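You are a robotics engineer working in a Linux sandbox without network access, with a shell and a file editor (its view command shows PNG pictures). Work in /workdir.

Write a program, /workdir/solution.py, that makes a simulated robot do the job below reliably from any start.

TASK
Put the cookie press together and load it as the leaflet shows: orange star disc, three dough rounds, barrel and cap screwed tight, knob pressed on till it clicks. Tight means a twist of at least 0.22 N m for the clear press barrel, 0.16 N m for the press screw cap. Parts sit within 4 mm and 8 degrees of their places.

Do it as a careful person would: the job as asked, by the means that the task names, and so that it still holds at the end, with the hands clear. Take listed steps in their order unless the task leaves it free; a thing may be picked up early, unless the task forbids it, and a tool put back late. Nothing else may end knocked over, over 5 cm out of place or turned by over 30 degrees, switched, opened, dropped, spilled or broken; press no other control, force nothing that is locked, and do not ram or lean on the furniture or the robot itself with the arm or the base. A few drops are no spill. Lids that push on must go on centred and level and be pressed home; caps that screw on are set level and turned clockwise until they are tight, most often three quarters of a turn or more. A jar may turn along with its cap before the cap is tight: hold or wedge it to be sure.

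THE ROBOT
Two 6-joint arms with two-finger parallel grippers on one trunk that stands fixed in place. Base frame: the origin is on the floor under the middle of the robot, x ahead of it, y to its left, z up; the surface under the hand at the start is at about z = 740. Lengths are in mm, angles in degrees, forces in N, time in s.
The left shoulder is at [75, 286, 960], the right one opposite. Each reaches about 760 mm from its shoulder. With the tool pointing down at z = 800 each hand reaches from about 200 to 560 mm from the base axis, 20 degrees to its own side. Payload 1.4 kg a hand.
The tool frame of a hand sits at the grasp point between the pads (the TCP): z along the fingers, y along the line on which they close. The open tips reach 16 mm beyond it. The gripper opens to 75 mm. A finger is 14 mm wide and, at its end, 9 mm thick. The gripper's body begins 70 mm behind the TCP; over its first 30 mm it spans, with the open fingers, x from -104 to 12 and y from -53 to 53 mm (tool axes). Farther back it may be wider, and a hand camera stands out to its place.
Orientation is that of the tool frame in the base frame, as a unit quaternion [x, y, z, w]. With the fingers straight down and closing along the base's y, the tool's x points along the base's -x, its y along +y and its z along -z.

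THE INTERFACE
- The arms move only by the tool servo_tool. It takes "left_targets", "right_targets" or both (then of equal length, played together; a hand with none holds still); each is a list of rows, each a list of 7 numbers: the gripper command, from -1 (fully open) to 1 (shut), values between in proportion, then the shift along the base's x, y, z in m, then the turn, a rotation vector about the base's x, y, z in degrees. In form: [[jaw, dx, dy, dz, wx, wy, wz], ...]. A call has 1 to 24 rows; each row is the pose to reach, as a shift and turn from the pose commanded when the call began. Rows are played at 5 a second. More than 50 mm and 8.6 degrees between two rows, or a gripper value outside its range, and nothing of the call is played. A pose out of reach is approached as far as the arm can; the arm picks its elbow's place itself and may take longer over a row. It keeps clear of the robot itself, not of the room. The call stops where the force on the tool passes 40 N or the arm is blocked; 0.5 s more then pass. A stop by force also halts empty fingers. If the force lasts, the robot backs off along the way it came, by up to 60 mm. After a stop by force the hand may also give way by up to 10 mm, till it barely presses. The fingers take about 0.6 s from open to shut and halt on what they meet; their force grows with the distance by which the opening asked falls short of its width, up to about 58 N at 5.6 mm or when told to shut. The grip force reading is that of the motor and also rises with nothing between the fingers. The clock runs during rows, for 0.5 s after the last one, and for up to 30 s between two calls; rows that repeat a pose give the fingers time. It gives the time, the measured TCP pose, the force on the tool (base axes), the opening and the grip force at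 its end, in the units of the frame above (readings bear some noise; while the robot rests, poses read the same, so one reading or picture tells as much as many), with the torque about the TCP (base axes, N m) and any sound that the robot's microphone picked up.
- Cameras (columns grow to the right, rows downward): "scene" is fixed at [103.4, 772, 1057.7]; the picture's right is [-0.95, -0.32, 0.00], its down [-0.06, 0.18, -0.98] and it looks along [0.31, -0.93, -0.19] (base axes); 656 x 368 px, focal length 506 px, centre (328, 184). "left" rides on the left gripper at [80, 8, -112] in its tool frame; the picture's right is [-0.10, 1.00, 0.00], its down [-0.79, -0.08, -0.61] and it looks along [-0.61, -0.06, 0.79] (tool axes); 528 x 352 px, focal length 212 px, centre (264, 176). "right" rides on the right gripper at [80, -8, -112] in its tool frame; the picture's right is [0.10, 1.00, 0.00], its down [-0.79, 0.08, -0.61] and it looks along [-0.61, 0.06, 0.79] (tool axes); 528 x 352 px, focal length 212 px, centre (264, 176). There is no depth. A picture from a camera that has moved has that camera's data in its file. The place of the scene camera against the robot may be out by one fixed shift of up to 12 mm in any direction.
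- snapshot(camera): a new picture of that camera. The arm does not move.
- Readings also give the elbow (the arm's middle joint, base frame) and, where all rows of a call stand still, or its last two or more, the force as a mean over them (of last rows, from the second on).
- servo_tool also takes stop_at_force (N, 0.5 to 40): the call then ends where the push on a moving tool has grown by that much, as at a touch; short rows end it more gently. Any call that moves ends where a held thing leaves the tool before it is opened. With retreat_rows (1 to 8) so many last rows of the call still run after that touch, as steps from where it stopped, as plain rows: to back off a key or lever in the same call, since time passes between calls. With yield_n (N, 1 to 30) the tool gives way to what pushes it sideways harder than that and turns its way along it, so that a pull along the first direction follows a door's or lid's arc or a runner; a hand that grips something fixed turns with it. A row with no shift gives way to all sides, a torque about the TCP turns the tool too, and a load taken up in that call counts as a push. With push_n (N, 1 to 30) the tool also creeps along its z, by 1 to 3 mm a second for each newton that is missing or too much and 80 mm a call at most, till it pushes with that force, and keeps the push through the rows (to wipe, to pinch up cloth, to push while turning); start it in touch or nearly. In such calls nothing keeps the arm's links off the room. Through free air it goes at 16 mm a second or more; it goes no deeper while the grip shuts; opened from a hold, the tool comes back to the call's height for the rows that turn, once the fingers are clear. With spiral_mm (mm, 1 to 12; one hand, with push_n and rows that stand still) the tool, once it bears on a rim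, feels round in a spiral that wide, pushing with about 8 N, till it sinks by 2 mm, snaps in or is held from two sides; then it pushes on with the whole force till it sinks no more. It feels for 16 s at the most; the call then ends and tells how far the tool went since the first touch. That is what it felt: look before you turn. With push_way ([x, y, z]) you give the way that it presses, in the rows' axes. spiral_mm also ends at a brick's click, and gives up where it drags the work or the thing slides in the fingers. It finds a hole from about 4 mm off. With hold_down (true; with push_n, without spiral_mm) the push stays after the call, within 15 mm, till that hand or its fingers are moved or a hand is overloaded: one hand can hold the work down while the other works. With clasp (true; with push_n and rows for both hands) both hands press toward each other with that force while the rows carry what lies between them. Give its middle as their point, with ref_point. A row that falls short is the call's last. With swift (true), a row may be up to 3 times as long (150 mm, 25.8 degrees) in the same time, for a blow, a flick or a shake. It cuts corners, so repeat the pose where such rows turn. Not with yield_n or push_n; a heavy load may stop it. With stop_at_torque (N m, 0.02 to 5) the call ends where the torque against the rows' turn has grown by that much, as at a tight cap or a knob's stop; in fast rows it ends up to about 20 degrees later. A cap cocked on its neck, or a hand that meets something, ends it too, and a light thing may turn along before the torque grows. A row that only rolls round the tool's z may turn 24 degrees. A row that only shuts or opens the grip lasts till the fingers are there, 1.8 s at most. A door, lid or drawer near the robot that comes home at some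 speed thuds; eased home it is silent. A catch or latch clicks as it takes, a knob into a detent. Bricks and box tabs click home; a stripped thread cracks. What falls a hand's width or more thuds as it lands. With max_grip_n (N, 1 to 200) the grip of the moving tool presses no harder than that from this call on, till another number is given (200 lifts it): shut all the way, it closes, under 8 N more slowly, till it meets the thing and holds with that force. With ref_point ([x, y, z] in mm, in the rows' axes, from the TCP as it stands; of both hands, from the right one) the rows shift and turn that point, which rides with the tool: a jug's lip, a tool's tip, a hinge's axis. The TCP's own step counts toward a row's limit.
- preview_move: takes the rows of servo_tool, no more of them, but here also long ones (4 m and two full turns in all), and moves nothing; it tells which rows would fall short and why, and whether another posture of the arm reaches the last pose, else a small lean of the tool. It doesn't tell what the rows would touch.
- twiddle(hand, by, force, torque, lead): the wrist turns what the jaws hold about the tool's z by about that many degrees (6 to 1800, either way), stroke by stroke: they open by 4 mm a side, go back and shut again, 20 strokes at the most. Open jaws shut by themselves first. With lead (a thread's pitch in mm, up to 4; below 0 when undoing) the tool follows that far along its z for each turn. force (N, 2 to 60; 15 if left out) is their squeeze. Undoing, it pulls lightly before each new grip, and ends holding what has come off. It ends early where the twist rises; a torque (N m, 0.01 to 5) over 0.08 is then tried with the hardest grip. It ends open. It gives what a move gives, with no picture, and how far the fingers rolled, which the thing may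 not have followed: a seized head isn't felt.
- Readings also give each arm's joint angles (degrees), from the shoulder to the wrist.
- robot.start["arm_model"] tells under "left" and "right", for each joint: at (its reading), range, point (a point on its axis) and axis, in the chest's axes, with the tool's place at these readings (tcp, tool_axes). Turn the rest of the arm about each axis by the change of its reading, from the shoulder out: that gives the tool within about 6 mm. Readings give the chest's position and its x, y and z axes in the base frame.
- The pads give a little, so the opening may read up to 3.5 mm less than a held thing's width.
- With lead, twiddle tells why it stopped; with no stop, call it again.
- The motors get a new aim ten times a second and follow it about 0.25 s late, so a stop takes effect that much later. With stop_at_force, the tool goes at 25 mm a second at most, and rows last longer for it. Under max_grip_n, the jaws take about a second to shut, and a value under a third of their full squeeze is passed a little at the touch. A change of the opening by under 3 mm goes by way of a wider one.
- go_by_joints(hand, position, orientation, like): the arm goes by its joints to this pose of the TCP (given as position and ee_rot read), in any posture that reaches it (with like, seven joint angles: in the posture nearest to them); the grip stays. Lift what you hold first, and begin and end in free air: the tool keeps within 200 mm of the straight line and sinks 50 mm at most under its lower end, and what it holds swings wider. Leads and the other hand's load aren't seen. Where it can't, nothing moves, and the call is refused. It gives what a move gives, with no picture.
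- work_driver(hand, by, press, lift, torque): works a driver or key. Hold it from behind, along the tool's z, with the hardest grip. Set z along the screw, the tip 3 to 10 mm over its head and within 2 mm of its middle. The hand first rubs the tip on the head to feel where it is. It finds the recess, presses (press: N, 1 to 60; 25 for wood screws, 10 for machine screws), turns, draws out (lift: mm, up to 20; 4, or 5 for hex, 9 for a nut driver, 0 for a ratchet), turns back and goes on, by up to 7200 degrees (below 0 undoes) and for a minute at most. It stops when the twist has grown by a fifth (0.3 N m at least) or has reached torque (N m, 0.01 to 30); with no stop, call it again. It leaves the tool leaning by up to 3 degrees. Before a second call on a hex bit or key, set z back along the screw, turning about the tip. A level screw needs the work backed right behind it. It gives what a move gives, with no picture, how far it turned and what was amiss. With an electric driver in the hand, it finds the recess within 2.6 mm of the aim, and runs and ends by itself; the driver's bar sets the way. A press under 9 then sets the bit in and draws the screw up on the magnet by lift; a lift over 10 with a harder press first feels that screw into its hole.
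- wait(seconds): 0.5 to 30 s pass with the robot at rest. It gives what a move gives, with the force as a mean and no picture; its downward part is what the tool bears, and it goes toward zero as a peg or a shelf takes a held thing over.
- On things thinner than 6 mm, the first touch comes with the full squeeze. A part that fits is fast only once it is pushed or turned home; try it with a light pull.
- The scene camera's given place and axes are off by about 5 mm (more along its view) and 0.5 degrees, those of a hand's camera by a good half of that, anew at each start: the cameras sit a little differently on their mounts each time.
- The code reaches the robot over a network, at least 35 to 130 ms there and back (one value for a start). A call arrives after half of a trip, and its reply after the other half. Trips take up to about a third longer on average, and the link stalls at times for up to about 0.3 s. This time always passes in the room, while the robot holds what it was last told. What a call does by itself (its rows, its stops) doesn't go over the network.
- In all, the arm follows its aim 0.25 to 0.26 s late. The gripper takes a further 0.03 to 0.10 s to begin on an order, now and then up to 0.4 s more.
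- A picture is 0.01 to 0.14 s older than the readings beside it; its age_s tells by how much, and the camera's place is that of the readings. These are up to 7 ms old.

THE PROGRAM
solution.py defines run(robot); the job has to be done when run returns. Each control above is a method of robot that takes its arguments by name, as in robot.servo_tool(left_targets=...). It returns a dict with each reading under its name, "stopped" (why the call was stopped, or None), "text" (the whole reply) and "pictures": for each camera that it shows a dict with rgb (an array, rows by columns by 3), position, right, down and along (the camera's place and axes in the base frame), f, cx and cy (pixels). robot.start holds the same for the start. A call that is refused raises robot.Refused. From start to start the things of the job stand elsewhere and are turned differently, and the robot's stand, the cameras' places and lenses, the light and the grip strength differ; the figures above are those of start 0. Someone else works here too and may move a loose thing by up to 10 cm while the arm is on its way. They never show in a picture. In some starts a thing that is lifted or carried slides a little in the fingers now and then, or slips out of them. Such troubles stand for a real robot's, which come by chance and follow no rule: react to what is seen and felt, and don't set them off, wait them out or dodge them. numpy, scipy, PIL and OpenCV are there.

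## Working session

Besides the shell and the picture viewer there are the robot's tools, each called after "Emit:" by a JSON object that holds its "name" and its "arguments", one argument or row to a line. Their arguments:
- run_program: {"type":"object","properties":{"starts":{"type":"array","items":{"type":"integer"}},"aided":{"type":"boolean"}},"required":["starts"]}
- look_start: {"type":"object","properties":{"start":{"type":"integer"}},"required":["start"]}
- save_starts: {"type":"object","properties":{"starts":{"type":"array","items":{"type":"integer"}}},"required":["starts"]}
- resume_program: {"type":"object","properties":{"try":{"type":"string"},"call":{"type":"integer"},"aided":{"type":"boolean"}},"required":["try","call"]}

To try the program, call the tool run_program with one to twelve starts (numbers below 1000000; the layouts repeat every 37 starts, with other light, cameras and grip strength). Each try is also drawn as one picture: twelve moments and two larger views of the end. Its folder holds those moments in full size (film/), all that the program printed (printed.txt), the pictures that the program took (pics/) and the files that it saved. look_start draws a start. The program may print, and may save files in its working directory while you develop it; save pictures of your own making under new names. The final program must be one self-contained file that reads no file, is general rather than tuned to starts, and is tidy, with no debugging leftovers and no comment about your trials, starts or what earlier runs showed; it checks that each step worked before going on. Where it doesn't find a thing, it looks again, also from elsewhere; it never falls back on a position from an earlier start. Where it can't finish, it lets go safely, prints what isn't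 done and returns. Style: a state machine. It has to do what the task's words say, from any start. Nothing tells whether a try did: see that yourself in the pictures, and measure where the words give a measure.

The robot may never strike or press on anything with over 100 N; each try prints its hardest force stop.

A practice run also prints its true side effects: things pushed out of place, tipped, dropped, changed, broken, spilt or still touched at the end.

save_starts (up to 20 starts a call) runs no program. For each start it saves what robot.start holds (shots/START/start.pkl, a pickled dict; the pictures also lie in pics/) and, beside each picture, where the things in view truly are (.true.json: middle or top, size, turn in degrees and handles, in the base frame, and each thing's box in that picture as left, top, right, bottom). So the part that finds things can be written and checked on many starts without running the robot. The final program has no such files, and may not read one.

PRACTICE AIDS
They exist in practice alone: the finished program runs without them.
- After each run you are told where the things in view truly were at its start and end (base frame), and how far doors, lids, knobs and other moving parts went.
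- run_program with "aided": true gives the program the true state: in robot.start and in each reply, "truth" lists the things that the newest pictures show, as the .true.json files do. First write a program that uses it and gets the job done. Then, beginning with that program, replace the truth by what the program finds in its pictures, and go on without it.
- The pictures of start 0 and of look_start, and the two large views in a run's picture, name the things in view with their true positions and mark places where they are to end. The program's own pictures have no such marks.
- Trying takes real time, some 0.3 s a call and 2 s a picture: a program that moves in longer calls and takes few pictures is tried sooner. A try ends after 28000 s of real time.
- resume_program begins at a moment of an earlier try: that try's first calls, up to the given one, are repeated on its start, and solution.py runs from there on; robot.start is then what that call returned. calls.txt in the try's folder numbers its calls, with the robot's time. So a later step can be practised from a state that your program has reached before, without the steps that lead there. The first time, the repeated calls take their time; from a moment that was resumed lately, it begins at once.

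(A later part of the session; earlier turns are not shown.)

```bash
cd /workdir; ls; ls dev runs tmp; cat dev/kin.py; cat dev/base.py; cat dev/xarm.py
```

```text
dev
pics
runs
shots
solution.py
start0
tmp
dev:
__pycache__
ba0.py
base.py
cal0.py
fing0.py
fing1.py
fit0.py
fit1.py
fit2.py
kin.py
kin0.py
mont.py
truths.py
xarm.py

runs:
002_start1
004_start0
005_start0
005_start5
006_start0
007_start0
008_start0
009_start0
010_start0
011_start0

tmp:
ba_005_start0.pkl
ba_005_start5.pkl
cal.pkl
f_left.png
f_right.png
fing.pkl
m.png
m2.png
import math
import numpy as np
from scipy.spatial.transform import Rotation

UP = np.array([0.0, 0.0, 1.0])
DOWN = np.diag([-1.0, 1.0, -1.0])


def turn(vector):
    """Rotation matrix of a rotation vector in degrees."""
    x, y, z = np.radians(vector)
    angle = math.sqrt(x * x + y * y + z * z)
    cross = np.array([[0, -z, y], [z, 0, -x], [-y, x, 0]])
    if angle < 1e-9:
        return np.eye(3) + cross
    return np.eye(3) + math.sin(angle) / angle * cross + (1 - math.cos(angle)) / angle**2 * cross @ cross


def turn_of(matrix):
    return Rotation.from_matrix(matrix).as_rotvec(degrees=True)


def attitude(yaw, pitch=0.0):
    return turn([0, 0, yaw]) @ turn([0, -pitch, 0]) @ DOWN


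class Kinematics:
    LOW = np.array([-148.0, -88, 2, -88, 2, -118])
    HIGH = np.array([173.0, 118, 175, 88, 178, 118])
    UPPER, FORE, FORE_UP, WRIST, HAND, HAND_OUT = 264.0, 245.0, 60.0, 74.05, 166.3, 44.05
    SPREAD = np.array([6, 6, 4, 0.6, 0.6, 0.1] + [0.8, 1, 1, 1.5, 1.5, 1.5] + [0.04, 0.12, 0.25])
    USUAL = np.array([0.0] * 12 + [0.04, 0.05, 0.45])

    def __init__(self, side):
        self.side = side
        self.base = np.array([60.0, 300.0 * side, 960.0])
        self.errors = self.USUAL.copy()

    def chain(self, q):
        s = self.side
        r1 = turn([0, 0, -s * q[0]])
        shoulder = self.base + r1[:, 0] * 20
        elbow = shoulder + r1 @ turn([0, q[1], 0])[:, 2] * self.UPPER
        fore = r1 @ turn([0, q[1] + q[2] - 90, 0])
        wrist = elbow + fore @ [self.FORE, 0, self.FORE_UP]
        link = fore @ turn([0, q[3], 0])
        knuckle = wrist + link[:, 0] * self.WRIST
        hand = link @ turn([0, 0, s * (q[4] - 90)]) @ turn([-s * q[5], 0, 0])
        axes = np.column_stack([-hand[:, 2], hand[:, 1], hand[:, 0]])
        tcp = knuckle + axes @ [self.HAND_OUT, 0, self.HAND]
        return tcp, axes, (shoulder, elbow, wrist, knuckle)

    def joints(self, tcp, axes):
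        s = self.side
        knuckle = tcp - axes @ [self.HAND_OUT, 0, self.HAND] - self.base
        bearing = math.degrees(math.atan2(knuckle[1], knuckle[0]))
        back = turn([0, 0, -bearing])
        along = back @ axes[:, 2]
        swing = math.degrees(math.asin(np.clip(along[1], -1, 1)))
        pitch = math.atan2(-along[2], along[0])
        out = math.hypot(knuckle[0], knuckle[1]) - 20 - self.WRIST * math.cos(pitch)
        up = knuckle[2] + self.WRIST * math.sin(pitch)
        span, fore = math.hypot(out, up), math.hypot(self.FORE, self.FORE_UP)
        if not 60 < span < self.UPPER + fore:
            return None
        lift = math.acos((self.UPPER**2 + span**2 - fore**2) / (2 * self.UPPER * span))
        upper = math.atan2(out, up) - lift
        lower = math.atan2(self.FORE_UP, self.FORE) - math.atan2(
            up - self.UPPER * math.cos(upper), out - self.UPPER * math.sin(upper))
        rest = (turn([0, math.degrees(pitch), 0]) @ turn([0, 0, swing])).T @ back @ axes[:, 1]
        return np.array([-s * bearing, math.degrees(upper), math.degrees(lower - upper) + 90,
                         math.degrees(pitch - lower), 90 + s * swing,
                         -s * math.degrees(math.atan2(rest[2], rest[1]))])

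    def true_pose(self, q, errors=None):
        e = self.errors if errors is None else errors
        tcp, axes, (shoulder, elbow, wrist, knuckle) = self.chain(q)
        weights = [(14.0, (shoulder + elbow) / 2), (10.0, (elbow + wrist) / 2),
                   (6.0, knuckle), (9.0, knuckle + axes[:, 2] * 75)]
        outward = (shoulder - self.base) / 20
        bent = q + e[6:12]
        for k, joint in enumerate((shoulder, elbow, wrist)):
            bent[k + 1] += e[12 + k] * sum(w * (at - joint) @ outward for w, at in weights[k:]) / 1000
        tcp, axes, _ = self.chain(bent)
        lean = turn(e[3:6])
        return self.base + e[:3] + lean @ (tcp - self.base), lean @ axes

    def solve(self, tcp, axes):
        """Joint readings at which the tool truly has this pose, or None."""
        aim, aim_axes = np.array(tcp, float), axes
        for _ in range(3):
            q = self.joints(aim, aim_axes)
            if q is None:
                return None
            got, got_axes = self.true_pose(q)
            aim, aim_axes = aim + tcp - got, axes @ got_axes.T @ aim_axes
        return self.joints(aim, aim_axes)

    def slack(self, q):
        return -90.0 if q is None else float(min((q - self.LOW).min(), (self.HIGH - q).min()))
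import numpy as np, pickle, time, math
from scipy.spatial.transform import Rotation as Rot
np.set_printoptions(precision=1,suppress=True,linewidth=170)
DOWN=np.diag([-1.,1,-1])
def rv(v): return Rot.from_rotvec(np.radians(v)).as_matrix()
def vr(R): return np.degrees(Rot.from_matrix(R).as_rotvec())
def tool(yaw=0,pitch=0,roll=0): return rv([0,0,yaw])@rv([0,-pitch,0])@rv([roll,0,0])@DOWN
class Rec:
    """records every call"""
    def __init__(s,robot):
        s.r=robot;s.log=[('start',{},robot.start)];s.last=robot.start;s.start=robot.start;s.Refused=robot.Refused
    def __getattr__(s,n):
        f=getattr(s.r,n)
        def g(**k):
            o=f(**k)
            s.log.append((n,k,o))
            if 'left_position' in o: s.last=o
            return o
        return g
    def save(s): pickle.dump(s.log,open('log.pkl','wb'))
class Arm:
    def __init__(s,rb,h): s.rb=rb;s.h=h;s.jaw=-1
    @property
    def p(s): return np.array(s.rb.last[s.h+'_position'])
    @property
    def R(s): return Rot.from_quat(s.rb.last[s.h+'_ee_rot']).as_matrix()
    @property
    def q(s): return np.array(s.rb.last[s.h+'_joint angles'])
    @property
    def F(s): return np.array(s.rb.last[s.h+'_wrist_force'])
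    @property
    def T(s): return np.array(s.rb.last[s.h+'_torque'])
    @property
    def w(s): return s.rb.last[s.h+'_gripper_width']
    def rel(s,d=(0,0,0),w=(0,0,0),step=35,turn=8,hold=0,**k):
        d=np.array(d,float);w=np.array(w,float)
        n=int(max(1,math.ceil(np.linalg.norm(d)/step),math.ceil(np.linalg.norm(w)/turn)))
        while n+hold>24:
            f=20/n
            s.rel(d*f,w*f,step*1.001,turn*1.001,0,**k);d=d*(1-f);w=w*(1-f);n-=20
        rows=[[s.jaw,*(d*i/n/1000),*(w*i/n)] for i in list(range(1,n+1))+[n]*hold]
        return s.rb.servo_tool(**{s.h+'_targets':[[float(x) for x in r] for r in rows]},**k)
    def to(s,p,R=None,**k):
        return s.rel(np.array(p)-s.p,vr(R@s.R.T) if R is not None else (0,0,0),**k)
    def grip(s,width,**k):
        s.jaw=1-width/37.5
        return s.rel(hold=1,**k)
    def snap(s): return s.rb.snapshot(camera=s.h)['pictures'][s.h]
    def say(s,tag=''):
        l=s.rb.last
        print(f"{len(s.rb.log)-1} t{l['t']} {tag} {s.h} p{s.p} r{vr(s.R@DOWN.T)} F{s.F} T{np.array2string(s.T,precision=2)} w{s.w} g{l[s.h+'_gripper_force']} stop={l['stopped']}",{k:v for k,v in l.items() if k not in KNOWN and 'allow' not in k})
KNOWN={'stopped','text','t','chest position','chest axes','truth','pictures','arm_model'}|{h+'_'+k for h in('left','right') for k in('position','ee_rot','wrist_force','torque','gripper_width','gripper_force','joint angles','elbow','mean force')}
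def things(r,name): return [t for t in r['truth'] if name in t['name']]
from base import *
from kin import *
CAL=pickle.load(open('/workdir/tmp/cal.pkl','rb'))
class XArm(Arm):
    def __init__(s,rb,h,start=0):
        super().__init__(rb,h);s.K=Kinematics(1 if h=='left' else -1);s.K.errors,s.mp,s.mR=CAL[start,h]
        s.jaw=1 if rb.last[h+'_gripper_force']>5 else 1-s.w/37.5
        s.jaw=float(np.clip(s.jaw,-1,1))
    def true(s): return s.K.true_pose(s.K.joints(s.p,s.R))
    def go(s,p,R=None,fine=0,**k):
        if R is None: R=s.true()[1]
        q=s.K.solve(np.array(p,float),R);assert s.K.slack(q)>0,(p,q)
        a,A,_=s.K.chain(q);k.setdefault('hold',1);r=s.to(a,A,**k)
        for i in range(fine):
            if np.linalg.norm(a-s.p)<.5: break
            r=s.to(a,A,hold=1)
        return r
    def look(s,at,dist,yaw,pitch,u=(0,-60)):
        R=tool(yaw,pitch);d=R@s.mR@np.array([u[0]/211.8,u[1]/211.8,1]);d/=np.linalg.norm(d)
        return np.array(at)-d*dist-R@s.mp,R
    def az(s,p): return math.degrees(math.atan2(p[1]-s.K.base[1],p[0]-60))
    def tell(s,tag=''):
        p,R=s.true();l=s.rb.last
        print(f"{len(s.rb.log)-1} t{l['t']} {tag} {s.h[0]} p{p} z{np.degrees(R[:2,2])} yaw{math.degrees(math.atan2(-R[0,1],R[1,1])):.1f} F{s.F} T{np.array2string(s.T,precision=2)} w{s.w} g{l[s.h+'_gripper_force']}",l['stopped'] or '',{k:v for k,v in l.items() if k not in KNOWN and 'allow' not in k} or '')
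def tr(r,*names):
    print('   ',' | '.join(f"{t['name'].split()[-2][:4]}{t['name'].split()[-1][:3]} {[int(x) for x in t['centre']]} y{t['yaw']:.0f} t{t['tilt']} z{t['foot_top_z'][0]:.0f}-{t['foot_top_z'][1]:.0f}" for n in names for t in things(r,n)))
def cen(r,n,k=0,near=None):
    T=things(r,n)
    if near is not None: T=sorted(T,key=lambda t:np.linalg.norm(np.array(t['centre'][:2])-near[:2]))
    return np.array(T[k]['centre'])
```

```bash
cd /workdir; cat solution.py; cat runs/011_start0/printed.txt | tail -40; tail -30 runs/011_start0/calls.txt
```

```text
import sys; sys.path.insert(0,'/workdir/dev')
from xarm import *
def run(robot):
    rb=Rec(robot);L=XArm(rb,'left');R=XArm(rb,'right')
    try:
        R.rel(w=[0,0,7],hold=2);R.tell();L.grip(75);tr(rb.last,'barrel','ring')
        p,T=L.true();L.go(p-T[:,2]*60);L.go([300,250,930],tool(-10,20))
        site=np.array([300,-40.]);T=tool(45)
        R.go([*site,900],T);R.go([*site,850],T,fine=1);R.rel([0,0,-15],stop_at_force=4,step=3);R.tell('down');R.grip(70);R.rel([0,0,60]);r=rb.snapshot(camera='right');tr(r,'barrel','ring')
        def load(A,name,c,yaw,pitch,zt,lift,force,opening,depth):
            T=tool(yaw,pitch);A.grip(opening)
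            A.go([*c,930],T);A.go([*c,zt+30],T,fine=1);A.go([*c,zt],T,fine=2);A.snap();A.grip(0,max_grip_n=force);A.tell('grip '+name)
            A.go([*c,lift],T);T=tool(A.az(site),pitch);A.go([*site,lift],T,fine=1)
            for k in range(2):
                r=rb.snapshot(camera=A.h);b=cen(r,'barrel');o=sorted(things(r,name),key=lambda t:-t['centre'][2])[0]
                d=b-o['centre'];d[2]=851-o['foot_top_z'][0];A.go(A.true()[0]+d,T,fine=3)
            A.tell('above');tr(rb.snapshot(camera=A.h),name,'barrel')
            A.rel([0,0,-depth],step=2,stop_at_force=4);A.tell('in');tr(rb.snapshot(camera=A.h),name,'barrel')
            A.grip(A.w+10);A.tell('open');A.go(np.r_[A.true()[0][:2],945],T);tr(rb.snapshot(camera=A.h),name,'barrel')
        load(R,'cocoa',(279,-217),20,0,770,910,15,60,11)
        R.go([300,-300,940],tool(0))
        load(L,'vanilla',(561,133),-18,20,768,910,15,60,9)
        L.go([300,250,930],tool(-10,20))
        load(R,'cocoa',(421,-8),39,5,770,910,15,60,11)
        load(R,'plunger',(548,-55),27,25,808,940,40,35,12)
    finally: rb.save()
1 t174.0  r p[ 369.5 -100.6  923.9] z[-0.1 -0.3] yaw66.0 F[ 2.9  1.9 -0.1] T[-0.03  0.03  0.02] w46.4 g58.3  
    presbar [368, -98, 881] y35 t0 z833-928 | footrin [368, -98, 832] y74 t0 z820-845
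8 t184.0 down r p[300.7 -41.  843.9] z[0.  0.1] yaw44.7 F[-0.9 -0.4 -1. ] T[-0.03  0.01  0.  ] w46.4 g58.1 stopped in row 4 (right hand): the force on the tool changed by as much as was asked; the commanded pose now lies on the row's line, as far along as the tool got {'stopped in row 4 (right hand)': "the force on the tool changed by as much as was asked; the commanded pose now lies on the row's line, as far along as the tool got"}
    presbar [301, -39, 800] y14 t0 z753-848 | footrin [301, -39, 752] y52 t0 z740-764
20 t197.5 grip cocoa r p[ 279.7 -216.9  769.7] z[-0.   0.2] yaw20.4 F[0.4 1.1 0.6] T[0.02 0.   0.02] w38.4 g11.7  
30 t207.2 above r p[303.  -39.  881.4] z[-0.1  0.1] yaw47.3 F[-0.8 -1.3 -0.3] T[-0.02  0.   -0.02] w38.4 g11.3  
    dougrou [421, -8, 752] y149 t0 z740-764 | dougrou [301, -39, 863] y179 t0 z851-875 | presbar [301, -39, 800] y14 t0 z753-848
32 t208.2 in r p[303.5 -38.6 881.4] z[-0.1  0.3] yaw47.3 F[ 2.4  2.5 -0.5] T[-0.04  0.   -0.02] w38.4 g11.8 stopped in row 2 (right hand): the force on the tool changed by as much as was asked; the commanded pose now lies on the row's line, as far along as the tool got {'stopped in row 2 (right hand)': "the force on the tool changed by as much as was asked; the commanded pose now lies on the row's line, as far along as the tool got"}
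    dougrou [421, -8, 752] y149 t0 z740-764 | dougrou [302, -39, 863] y179 t0 z851-875 | presbar [301, -39, 800] y14 t0 z753-848
34 t209.4 open r p[303.9 -39.2 881.1] z[-0.1  0.3] yaw47.3 F[0.8 1.  0.9] T[ 0.02  0.01 -0.01] w48.4 g0.1  {'heard': 'thud'}
    dougrou [421, -8, 752] y149 t0 z740-764 | dougrou [302, -39, 765] y179 t0 z753-777 | presbar [301, -39, 800] y14 t0 z753-848
46 t225.0 grip vanilla l p[558.2 133.5 765.9] z[18.1 -5.9] yaw-18.0 F[-2.   0.5  0.2] T[-0.01 -0.02 -0.01] w38.7 g12.0  
59 t238.3 above l p[300.6 -35.1 876.8] z[ 11.2 -15.8] yaw-54.8 F[ 0.  -0.6 -0.6] T[-0.04  0.05 -0.02] w38.7 g12.8  
    dougrou [301, -37, 862] y-100 t0 z850-874 | presbar [301, -39, 800] y14 t0 z753-848
61 t239.9 in l p[301.9 -37.5 873.7] z[ 11.6 -16.2] yaw-54.8 F[ 0.2 -0.4  0.8] T[0.04 0.01 0.01] w38.7 g12.3  
    dougrou [303, -40, 860] y-100 t1 z847-872 | presbar [301, -39, 800] y14 t0 z753-848
63 t241.1 open l p[302.1 -37.7 873.3] z[ 11.6 -16.4] yaw-54.8 F[ 0.7 -0.8  0.6] T[ 0.03  0.04 -0.02] w48.5 g0.1  
    dougrou [300, -40, 789] y-98 t0 z777-801 | presbar [301, -39, 800] y14 t0 z753-848
Traceback (most recent call last):
  File "solution.py", line 24, in run
    load(R,'cocoa',(421,-8),39,5,770,910,15,60,11)
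    ~~~~^^^^^^^^^^^^^^^^^^^^^^^^^^^^^^^^^^^^^^^^^^
  File "solution.py", line 12, in load
    A.go([*c,930],T);A.go([*c,zt+30],T,fine=1);A.go([*c,zt],T,fine=2);A.snap();A.grip(0,max_grip_n=force);A.tell('grip '+name)
    ~~~~^^^^^^^^^^^^
  File "/workdir/dev/xarm.py", line 12, in go
    q=s.K.solve(np.array(p,float),R);assert s.K.slack(q)>0,(p,q)
                                            ^^^^^^^^^^^^^^
AssertionError: ([421, -8, 930], array([38.4, 59.4, 25.7, 90.3, 88.6,  1.6]))
177 214.6 s servo_tool
178 217.1 s servo_tool
179 218.7 s servo_tool
180 219.7 s servo_tool
181 220.6 s servo_tool
182 221.6 s servo_tool
183 222.6 s servo_tool
184 222.6 s snapshot
185 225.0 s servo_tool
186 226.8 s servo_tool
187 229.5 s servo_tool
188 230.5 s servo_tool
189 230.5 s snapshot
190 231.5 s servo_tool
191 232.5 s servo_tool
192 233.4 s servo_tool
193 234.4 s servo_tool
194 234.4 s snapshot
195 235.4 s servo_tool
196 236.4 s servo_tool
197 237.3 s servo_tool
198 238.3 s servo_tool
199 238.3 s snapshot
200 239.9 s servo_tool
201 240.0 s snapshot
202 241.1 s servo_tool
203 242.5 s servo_tool
204 242.6 s snapshot
205 245.2 s servo_tool
206 246.3 s servo_tool
```

```bash
cd /workdir; ls runs/006_start0/pics | head -80; cat shots/0/pics/*scene*.true.json | head -c 5000; cat dev/truths.py dev/mont.py
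```

```text
000_left.json
000_left.png
000_right.json
000_right.png
000_scene.json
000_scene.png
005_left.json
005_left.png
007_left.json
007_left.png
010_left.json
010_left.png
013_left.json
013_left.png
015_left.json
015_left.png
018_left.json
018_left.png
021_left.json
021_left.png
023_left.json
023_left.png
052_right.json
052_right.png
054_right.json
054_right.png
057_right.json
057_right.png
060_right.json
060_right.png
062_right.json
062_right.png
067_right.json
067_right.png
071_right.json
071_right.png
073_right.json
073_right.png
{"time_s": 0.0, "things": [{"name": "press foot ring", "centre": [264.0, -4.0, 752.0], "size": [58.0, 58.0, 24.0], "yaw": -59.0, "tilt": 0, "foot_top_z": [740.0, 764.0], "box": [365, 262, 401, 288]}, {"name": "orange star disc", "centre": [335.0, 92.0, 760.0], "size": [48.0, 48.0, 5.0], "yaw": -90.0, "tilt": 0, "foot_top_z": [758.0, 763.0], "box": [307, 278, 339, 293]}, {"name": "cocoa dough round", "centre": [421.0, -8.0, 752.0], "size": [40.0, 40.0, 24.0], "yaw": 149.0, "tilt": 0, "foot_top_z": [740.0, 764.0], "box": [284, 253, 307, 273]}, {"name": "vanilla dough round", "centre": [561.0, 133.0, 752.0], "size": [40.0, 40.0, 24.0], "yaw": -63.0, "tilt": 0, "foot_top_z": [740.0, 764.0], "box": [166, 270, 193, 293]}, {"name": "cocoa dough round", "centre": [279.0, -217.0, 752.0], "size": [40.0, 40.0, 24.0], "yaw": 153.0, "tilt": 0, "foot_top_z": [740.0, 764.0], "box": [390, 229, 410, 246]}, {"name": "press plunger", "centre": [548.0, -55.0, 785.0], "size": [41.0, 41.0, 90.0], "yaw": 136.0, "tilt": 0, "foot_top_z": [740.0, 830.0], "box": [233, 207, 255, 256]}, {"name": "clear press barrel", "centre": [401.0, -227.0, 787.0], "size": [48.0, 48.0, 95.0], "yaw": -16.0, "tilt": 0, "foot_top_z": [740.0, 835.0], "box": [332, 190, 355, 239]}, {"name":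 "press screw cap", "centre": [539.0, -134.0, 748.0], "size": [58.0, 58.0, 17.0], "yaw": -99.0, "tilt": 0, "foot_top_z": [740.0, 757.0], "box": [252, 230, 281, 246]}, {"name": "red press knob", "centre": [364.0, 168.0, 754.0], "size": [36.0, 36.0, 28.0], "yaw": 154.0, "tilt": 0, "foot_top_z": [740.0, 768.0], "box": [272, 294, 298, 320]}, {"name": "yellow flower disc", "centre": [255.0, 92.0, 760.0], "size": [48.0, 48.0, 5.0], "yaw": -90.0, "tilt": 0, "foot_top_z": [758.0, 763.0], "box": [358, 285, 391, 301]}, {"name": "small white board", "centre": [363.0, -136.0, 743.0], "size": [75.0, 220.0, 6.0], "yaw": -90.0, "tilt": 0, "foot_top_z": [740.0, 746.0], "box": [289, 237, 408, 263]}, {"name": "wooden disc rest", "centre": [335.0, 92.0, 749.0], "size": [60.0, 230.0, 18.0], "yaw": -90.0, "tilt": 0, "foot_top_z": [740.0, 758.0], "box": [246, 277, 402, 318]}, {"name": "blue clover disc", "centre": [415.0, 91.0, 760.0], "size": [48.0, 48.0, 5.0], "yaw": -90.0, "tilt": 0, "foot_top_z": [758.0, 763.0], "box": [260, 272, 290, 286]}, {"name": "clear square lid", "centre": [333.0, -422.0, 760.0], "size": [169.0, 169.0, 40.0], "yaw": -90.0, "tilt": 0, "foot_top_z": [740.0, 780.0], "box": [351, 200, 433, 229]}, {"name": "brown carton", "centre": [288.0, 364.0, 754.0], "size": [40.0, 72.0, 28.0], "yaw": -86.0, "tilt": 0, "foot_top_z": [740.0, 768.0]}, {"name": "yellow carton", "centre": [398.0, 364.0, 754.0], "size": [40.0, 72.0, 28.0], "yaw": -95.0, "tilt": 0, "foot_top_z": [740.0, 768.0], "box": [141, 351, 219, 368]}]}import json,glob,pickle
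import numpy as np
def truth(s):
    T={}
    for c in ('scene','left','right'):
        for t in json.load(open(f'/workdir/shots/{s}/pics/000_{c}.true.json'))['things']:
            T[(t['name'],tuple(t['centre']))]=t
    return list(T.values())
if __name__=='__main__':
  short={'press foot ring':'ring','orange star disc':'disc','cocoa dough round':'co','vanilla dough round':'va','press plunger':'pl','clear press barrel':'bar','press screw cap':'cap','red press knob':'knob','small white board':'board','wooden disc rest':'rest'}
  for s in range(40):
    T=truth(s)
    o=[]
    for n,k in short.items():
        for t in T:
            if t['name']==n: o.append(f"{k}({t['centre'][0]:.0f},{t['centre'][1]:.0f},{t['foot_top_z'][0]:.0f}"+(f",y{t['yaw']:.0f}" if k in('board','rest') else '')+(f" T{t['tilt']}" if t['tilt'] else '')+")")
    print(s,' '.join(o))
  print({t['name'] for s in range(40) for t in truth(s)})
import sys
from PIL import Image, ImageDraw
def mont(files,out,cols=3,scale=1.0,labels=None):
    ims=[Image.open(f).convert('RGB') if isinstance(f,str) else f for f in files]
    w=max(i.width for i in ims);h=max(i.height for i in ims)
    w=int(w*scale);h=int(h*scale)
    rows=(len(ims)+cols-1)//cols
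    M=Image.new('RGB',(w*cols,h*rows))
    for k,i in enumerate(ims):
        i=i.resize((int(i.width*scale),int(i.height*scale)),Image.LANCZOS)
        d=ImageDraw.Draw(i); d.text((3,3),labels[k] if labels else (files[k][-32:] if isinstance(files[k],str) else str(k)),fill=(255,0,0))
        M.paste(i,((k%cols)*w,(k//cols)*h))
    M.save(out)
if __name__=='__main__':
    mont(sys.argv[4:],sys.argv[1],int(sys.argv[2]),float(sys.argv[3]))
```

View /workdir/start0/pics/000_scene.png

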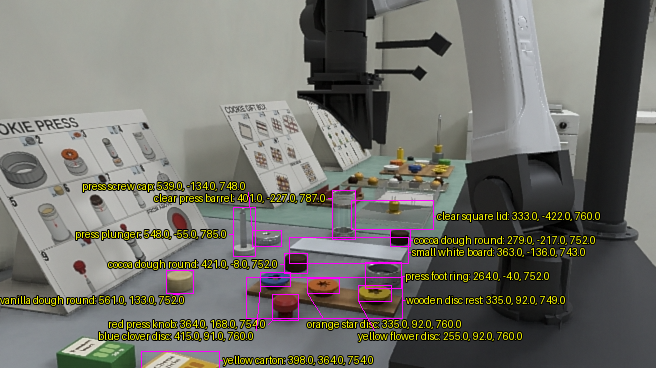

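```bash
cd /workdir; python3 dev/mont.py tmp/m.png 3 1.0 runs/006_start0/pics/0{05,10,15,21}_left.png runs/006_start0/pics/0{52,54,57,60,62,67,71,73}_right.png; python3 dev/truths.py
```

```text
0 ring(264,-4,740) disc(335,92,758) co(421,-8,740) co(279,-217,740) va(561,133,740) pl(548,-55,740) bar(401,-227,740) cap(539,-134,740) knob(364,168,740) board(363,-136,740,y-90) rest(335,92,740,y-90)
1 ring(346,-60,740) disc(356,92,758) co(277,-237,739 T12) co(452,-15,740) va(268,4,740) pl(419,244,740) bar(507,-277,740) cap(554,-149,740) knob(587,148,740) board(363,-186,740,y-90) rest(356,92,740,y-91)
2 ring(522,28,740) disc(558,171,758) co(410,-169,740) co(435,88,740) va(499,-175,740) pl(744,221,740) bar(676,58,740) cap(745,-153,740) knob(490,244,740) board(563,-86,740,y-90) rest(558,171,740,y-90)
3 ring(365,-30,740) disc(504,82,758) co(377,-202,746) co(473,-230,746) va(690,-89,740) pl(446,-62,740) bar(624,-262,740) cap(603,-53,740) knob(693,60,740) board(456,-191,740,y-109) rest(504,82,740,y-101)
4 ring(505,-165,740) disc(299,96,758) co(461,-71,740) co(214,-50,740) va(309,-210,738 T11) pl(361,-13,740) bar(363,198,740) cap(515,47,740) knob(505,168,740) board(306,-158,740,y-86) rest(299,96,740,y-86)
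5 ring(434,-35,740) disc(393,116,758) co(337,-139,746) co(487,-149,746) va(385,-240,740) pl(572,40,740) bar(314,22,740) cap(611,-176,740) knob(499,281,740) board(437,-139,740,y-87) rest(393,116,740,y-87)
6 ring(416,-41,740) disc(368,114,758) co(293,-53,740) co(339,219,740) va(432,-221,740) pl(499,13,740) bar(534,-218,740) cap(548,-107,740) knob(594,198,740) rest(368,114,740,y-90)
7 ring(542,-117,740) disc(328,76,758) co(272,-275,739 T13) co(363,-78,740) va(298,-196,746) pl(508,5,740) bar(503,82,740) cap(488,-241,740) knob(241,-114,740) board(292,-220,740,y-78)
8 ring(373,22,740) disc(368,164,758) co(348,-170,740) co(241,-112,738 T13) va(532,210,740) pl(562,-65,740) bar(523,-151,740) cap(253,22,740) knob(459,32,740) board(363,-86,740,y-90)
9 ring(624,-19,740) disc(418,14,758) co(500,-147,740) co(532,-320,740) va(373,-182,739 T11) pl(553,160,740) bar(394,-112,740) cap(635,-178,740) knob(503,85,740) board(413,-236,740,y-90)
10 ring(358,-42,740) disc(486,68,758) co(537,-259,740) co(441,-95,740) va(507,-119,738 T15) pl(618,-54,740) bar(657,-117,740) cap(624,-201,740) knob(547,-30,740) board(437,-167,740,y-89)
11 ring(357,-200,740) disc(415,55,758) co(271,-58,738 T11) co(607,10,740) va(260,-175,740) pl(257,109,740) bar(470,169,740) cap(523,-177,740) knob(580,89,740) board(398,-51,740,y-78) rest(415,55,740,y-90)
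12 ring(264,87,740) disc(384,217,758) co(304,-41,739 T11) co(529,50,740) va(606,32,740) pl(531,330,740) bar(552,186,740) cap(434,80,740) knob(409,336,740) rest(384,217,740,y-93)
13 ring(509,322,740) disc(467,201,758) co(476,-114,740) co(626,171,740) va(431,-7,746) pl(515,114,740) bar(426,94,740) cap(686,-106,740) knob(689,344,740) board(504,-15,740,y-100) rest(467,201,740,y-84)
14 ring(548,-141,740) disc(476,-50,758) co(572,-323,740) co(559,-261,739 T18) va(369,-128,740) pl(441,-316,740) bar(653,31,740) cap(673,-245,740) knob(548,81,740) board(445,-234,740,y-91) rest(476,-50,740,y-92)
15 ring(510,-19,740) disc(294,49,758) co(530,-269,740) co(239,-277,740) va(203,-80,740) pl(280,-104,740) bar(410,146,740) cap(539,-147,740) knob(383,-88,740) board(313,-186,740,y-90) rest(294,49,740,y-84)
16 ring(540,170,740) disc(355,202,758) co(423,-21,746) co(265,75,740) va(332,64,740) pl(403,297,740) bar(562,65,740) cap(362,-119,740) knob(429,93,740) board(363,-36,740,y-90) rest(355,202,740,y-99)
17 ring(269,-75,740) disc(393,61,758) co(235,-244,739 T12) co(383,-87,740) va(350,-271,740) pl(526,-221,740) bar(564,188,740) cap(558,-50,740) knob(455,161,740) board(334,-193,740,y-90) rest(393,61,740,y-84)
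18 ring(458,268,740) disc(474,115,758) co(377,-138,739 T12) co(369,15,740) va(636,51,740) pl(631,-124,740) bar(608,317,740) cap(548,-181,740) knob(497,43,740) rest(474,115,740,y-91)
19 ring(487,123,740) disc(433,204,758) co(478,28,746) co(383,-36,739 T13) va(307,14,739 T12) pl(542,-123,740) bar(485,307,740) cap(625,11,740) knob(609,181,740) rest(433,204,740,y-88)
20 ring(463,9,740) disc(418,105,758) co(441,-204,740) co(362,237,740) va(464,-86,738 T13) pl(647,41,740) bar(352,-28,740) cap(657,-155,740) knob(433,176,740) rest(418,105,740,y-91)
21 ring(275,280,740) disc(367,180,758) co(532,-94,740) co(340,41,740) va(251,-82,736 T21) pl(551,182,740) bar(210,84,740) cap(451,54,740) knob(530,80,740) rest(367,180,740,y-85)
22 ring(406,-183,740) disc(537,179,758) co(643,-79,740) co(408,-89,746) va(325,-85,738 T11) pl(401,71,740) bar(507,58,740) cap(609,60,740) knob(675,-146,740) board(451,-84,740,y-93)
23 ring(285,-76,740) disc(344,69,758) co(243,-272,740) co(508,117,740) va(455,-104,740) pl(582,-72,740) bar(362,242,740) cap(528,-254,740) knob(355,0,740) board(363,-186,740,y-90) rest(344,69,740,y-89)
24 ring(336,-45,740) disc(485,126,758) co(528,-218,740) co(299,-214,740) va(645,88,740) pl(413,-215,740) bar(507,-22,740) cap(623,-187,740) knob(629,-77,740) board(413,-136,740,y-90) rest(485,126,740,y-104)
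25 ring(376,-89,740) disc(422,44,758) co(492,-56,740) co(500,-212,746) va(597,-249,740) pl(605,-73,740) bar(481,160,740) cap(620,-151,740) knob(630,139,740) rest(422,44,740,y-81)
26 ring(376,24,740) disc(383,138,758) co(235,39,740) co(279,-127,738 T12) va(539,66,740) pl(564,155,740) bar(378,314,740) cap(573,-56,740) knob(456,218,740) board(349,-79,740,y-92) rest(383,138,740,y-86)
27 ring(596,-136,740) disc(494,77,758) co(291,-104,738 T12) co(354,-225,740) va(384,-32,740) pl(580,-51,740) bar(468,178,740) cap(503,-265,740) knob(320,-3,740) board(415,-127,740,y-86) rest(494,77,740,y-88)
28 ring(541,-35,740) disc(369,182,758) co(415,-133,740) co(361,-4,746) va(284,57,740) pl(509,-118,740) bar(339,-133,740) cap(573,143,740) knob(557,328,740) board(352,-37,740,y-85)
29 ring(318,-229,740) disc(337,121,758) co(339,-79,746) co(240,205,740) va(540,-177,740) pl(546,-26,740) bar(283,21,740) cap(444,8,740) knob(419,262,740) board(382,-112,740,y-101) rest(337,121,740,y-86)
30 ring(295,42,740) disc(350,138,758) co(495,39,740) co(281,-49,746) va(397,10,740) pl(353,-175,740) bar(462,219,740) cap(560,-140,740) knob(562,60,740) board(363,-86,740,y-90) rest(350,138,740,y-88)
31 ring(230,14,740) disc(366,166,758) co(354,90,740) co(560,-163,740) va(523,39,740) pl(336,20,740) bar(427,71,740) cap(415,-184,740) knob(496,272,740) board(363,-86,740,y-90) rest(366,166,740,y-90)
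32 ring(330,-63,740) disc(361,92,758) co(257,-27,740) co(516,-68,740) va(322,-149,746) pl(517,-226,740) bar(348,-272,740) cap(421,-44,740) knob(586,23,740) board(363,-186,740,y-90) rest(361,92,740,y-88)
33 ring(401,-58,740) disc(421,99,758) co(312,-28,740) co(391,-154,746) va(621,-43,740) pl(569,-232,740) bar(581,-119,740) cap(647,-219,740) knob(485,-64,740) board(411,-188,740,y-103) rest(421,99,740,y-78)
34 ring(334,-105,740) disc(406,57,758) co(373,-329,740) co(542,-318,740) va(482,-143,740) pl(583,97,740) bar(567,-71,740) cap(585,-213,740) knob(385,-35,740) board(413,-236,740,y-90) rest(406,57,740,y-98)
35 ring(350,100,740) disc(338,216,758) co(452,-167,740) co(422,-90,746) va(216,-125,740) pl(402,-4,740) bar(492,114,740) cap(582,-44,740) knob(522,275,740) board(363,-86,740,y-90) rest(338,216,740,y-81)
36 ring(349,122,740) disc(368,214,758) co(244,131,740) co(243,-46,740) va(378,-2,746) pl(576,-75,740) bar(363,371,740) cap(477,-144,740) knob(555,265,740) board(415,-2,740,y-74) rest(368,214,740,y-90)
37 ring(264,-4,740) disc(335,92,758) co(421,-8,740) co(279,-217,740) va(561,133,740) pl(548,-55,740) bar(401,-227,740) cap(539,-134,740) knob(364,168,740) board(363,-136,740,y-90) rest(335,92,740,y-90)
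38 ring(346,-60,740) disc(356,92,758) co(277,-237,739 T12) co(452,-15,740) va(268,4,740) pl(419,244,740) bar(507,-277,740) cap(554,-149,740) knob(587,148,740) board(363,-186,740,y-90) rest(356,92,740,y-91)
39 ring(522,28,740) disc(558,171,758) co(410,-169,740) co(435,88,740) va(499,-175,740) pl(744,221,740) bar(676,58,740) cap(745,-153,740) knob(490,244,740) rest(558,171,740,y-90)
{'cocoa dough round', 'blue clover disc', 'pink cookie mailer right front ear', 'pink cookie mailer right inner wall', 'clear square lid', 'red press knob', 'pink cookie mailer front wall', 'small white board', 'yellow flower disc', 'press plunger', 'green carton', 'pink cookie mailer right outer wall', 'orange star disc', 'clear press barrel', 'brown carton', 'red divider strip', 'press foot ring', 'press screw cap', 'pink cookie mailer right wall top', 'wooden disc rest', 'vanilla dough round', 'yellow carton', 'clear gift box'}
```

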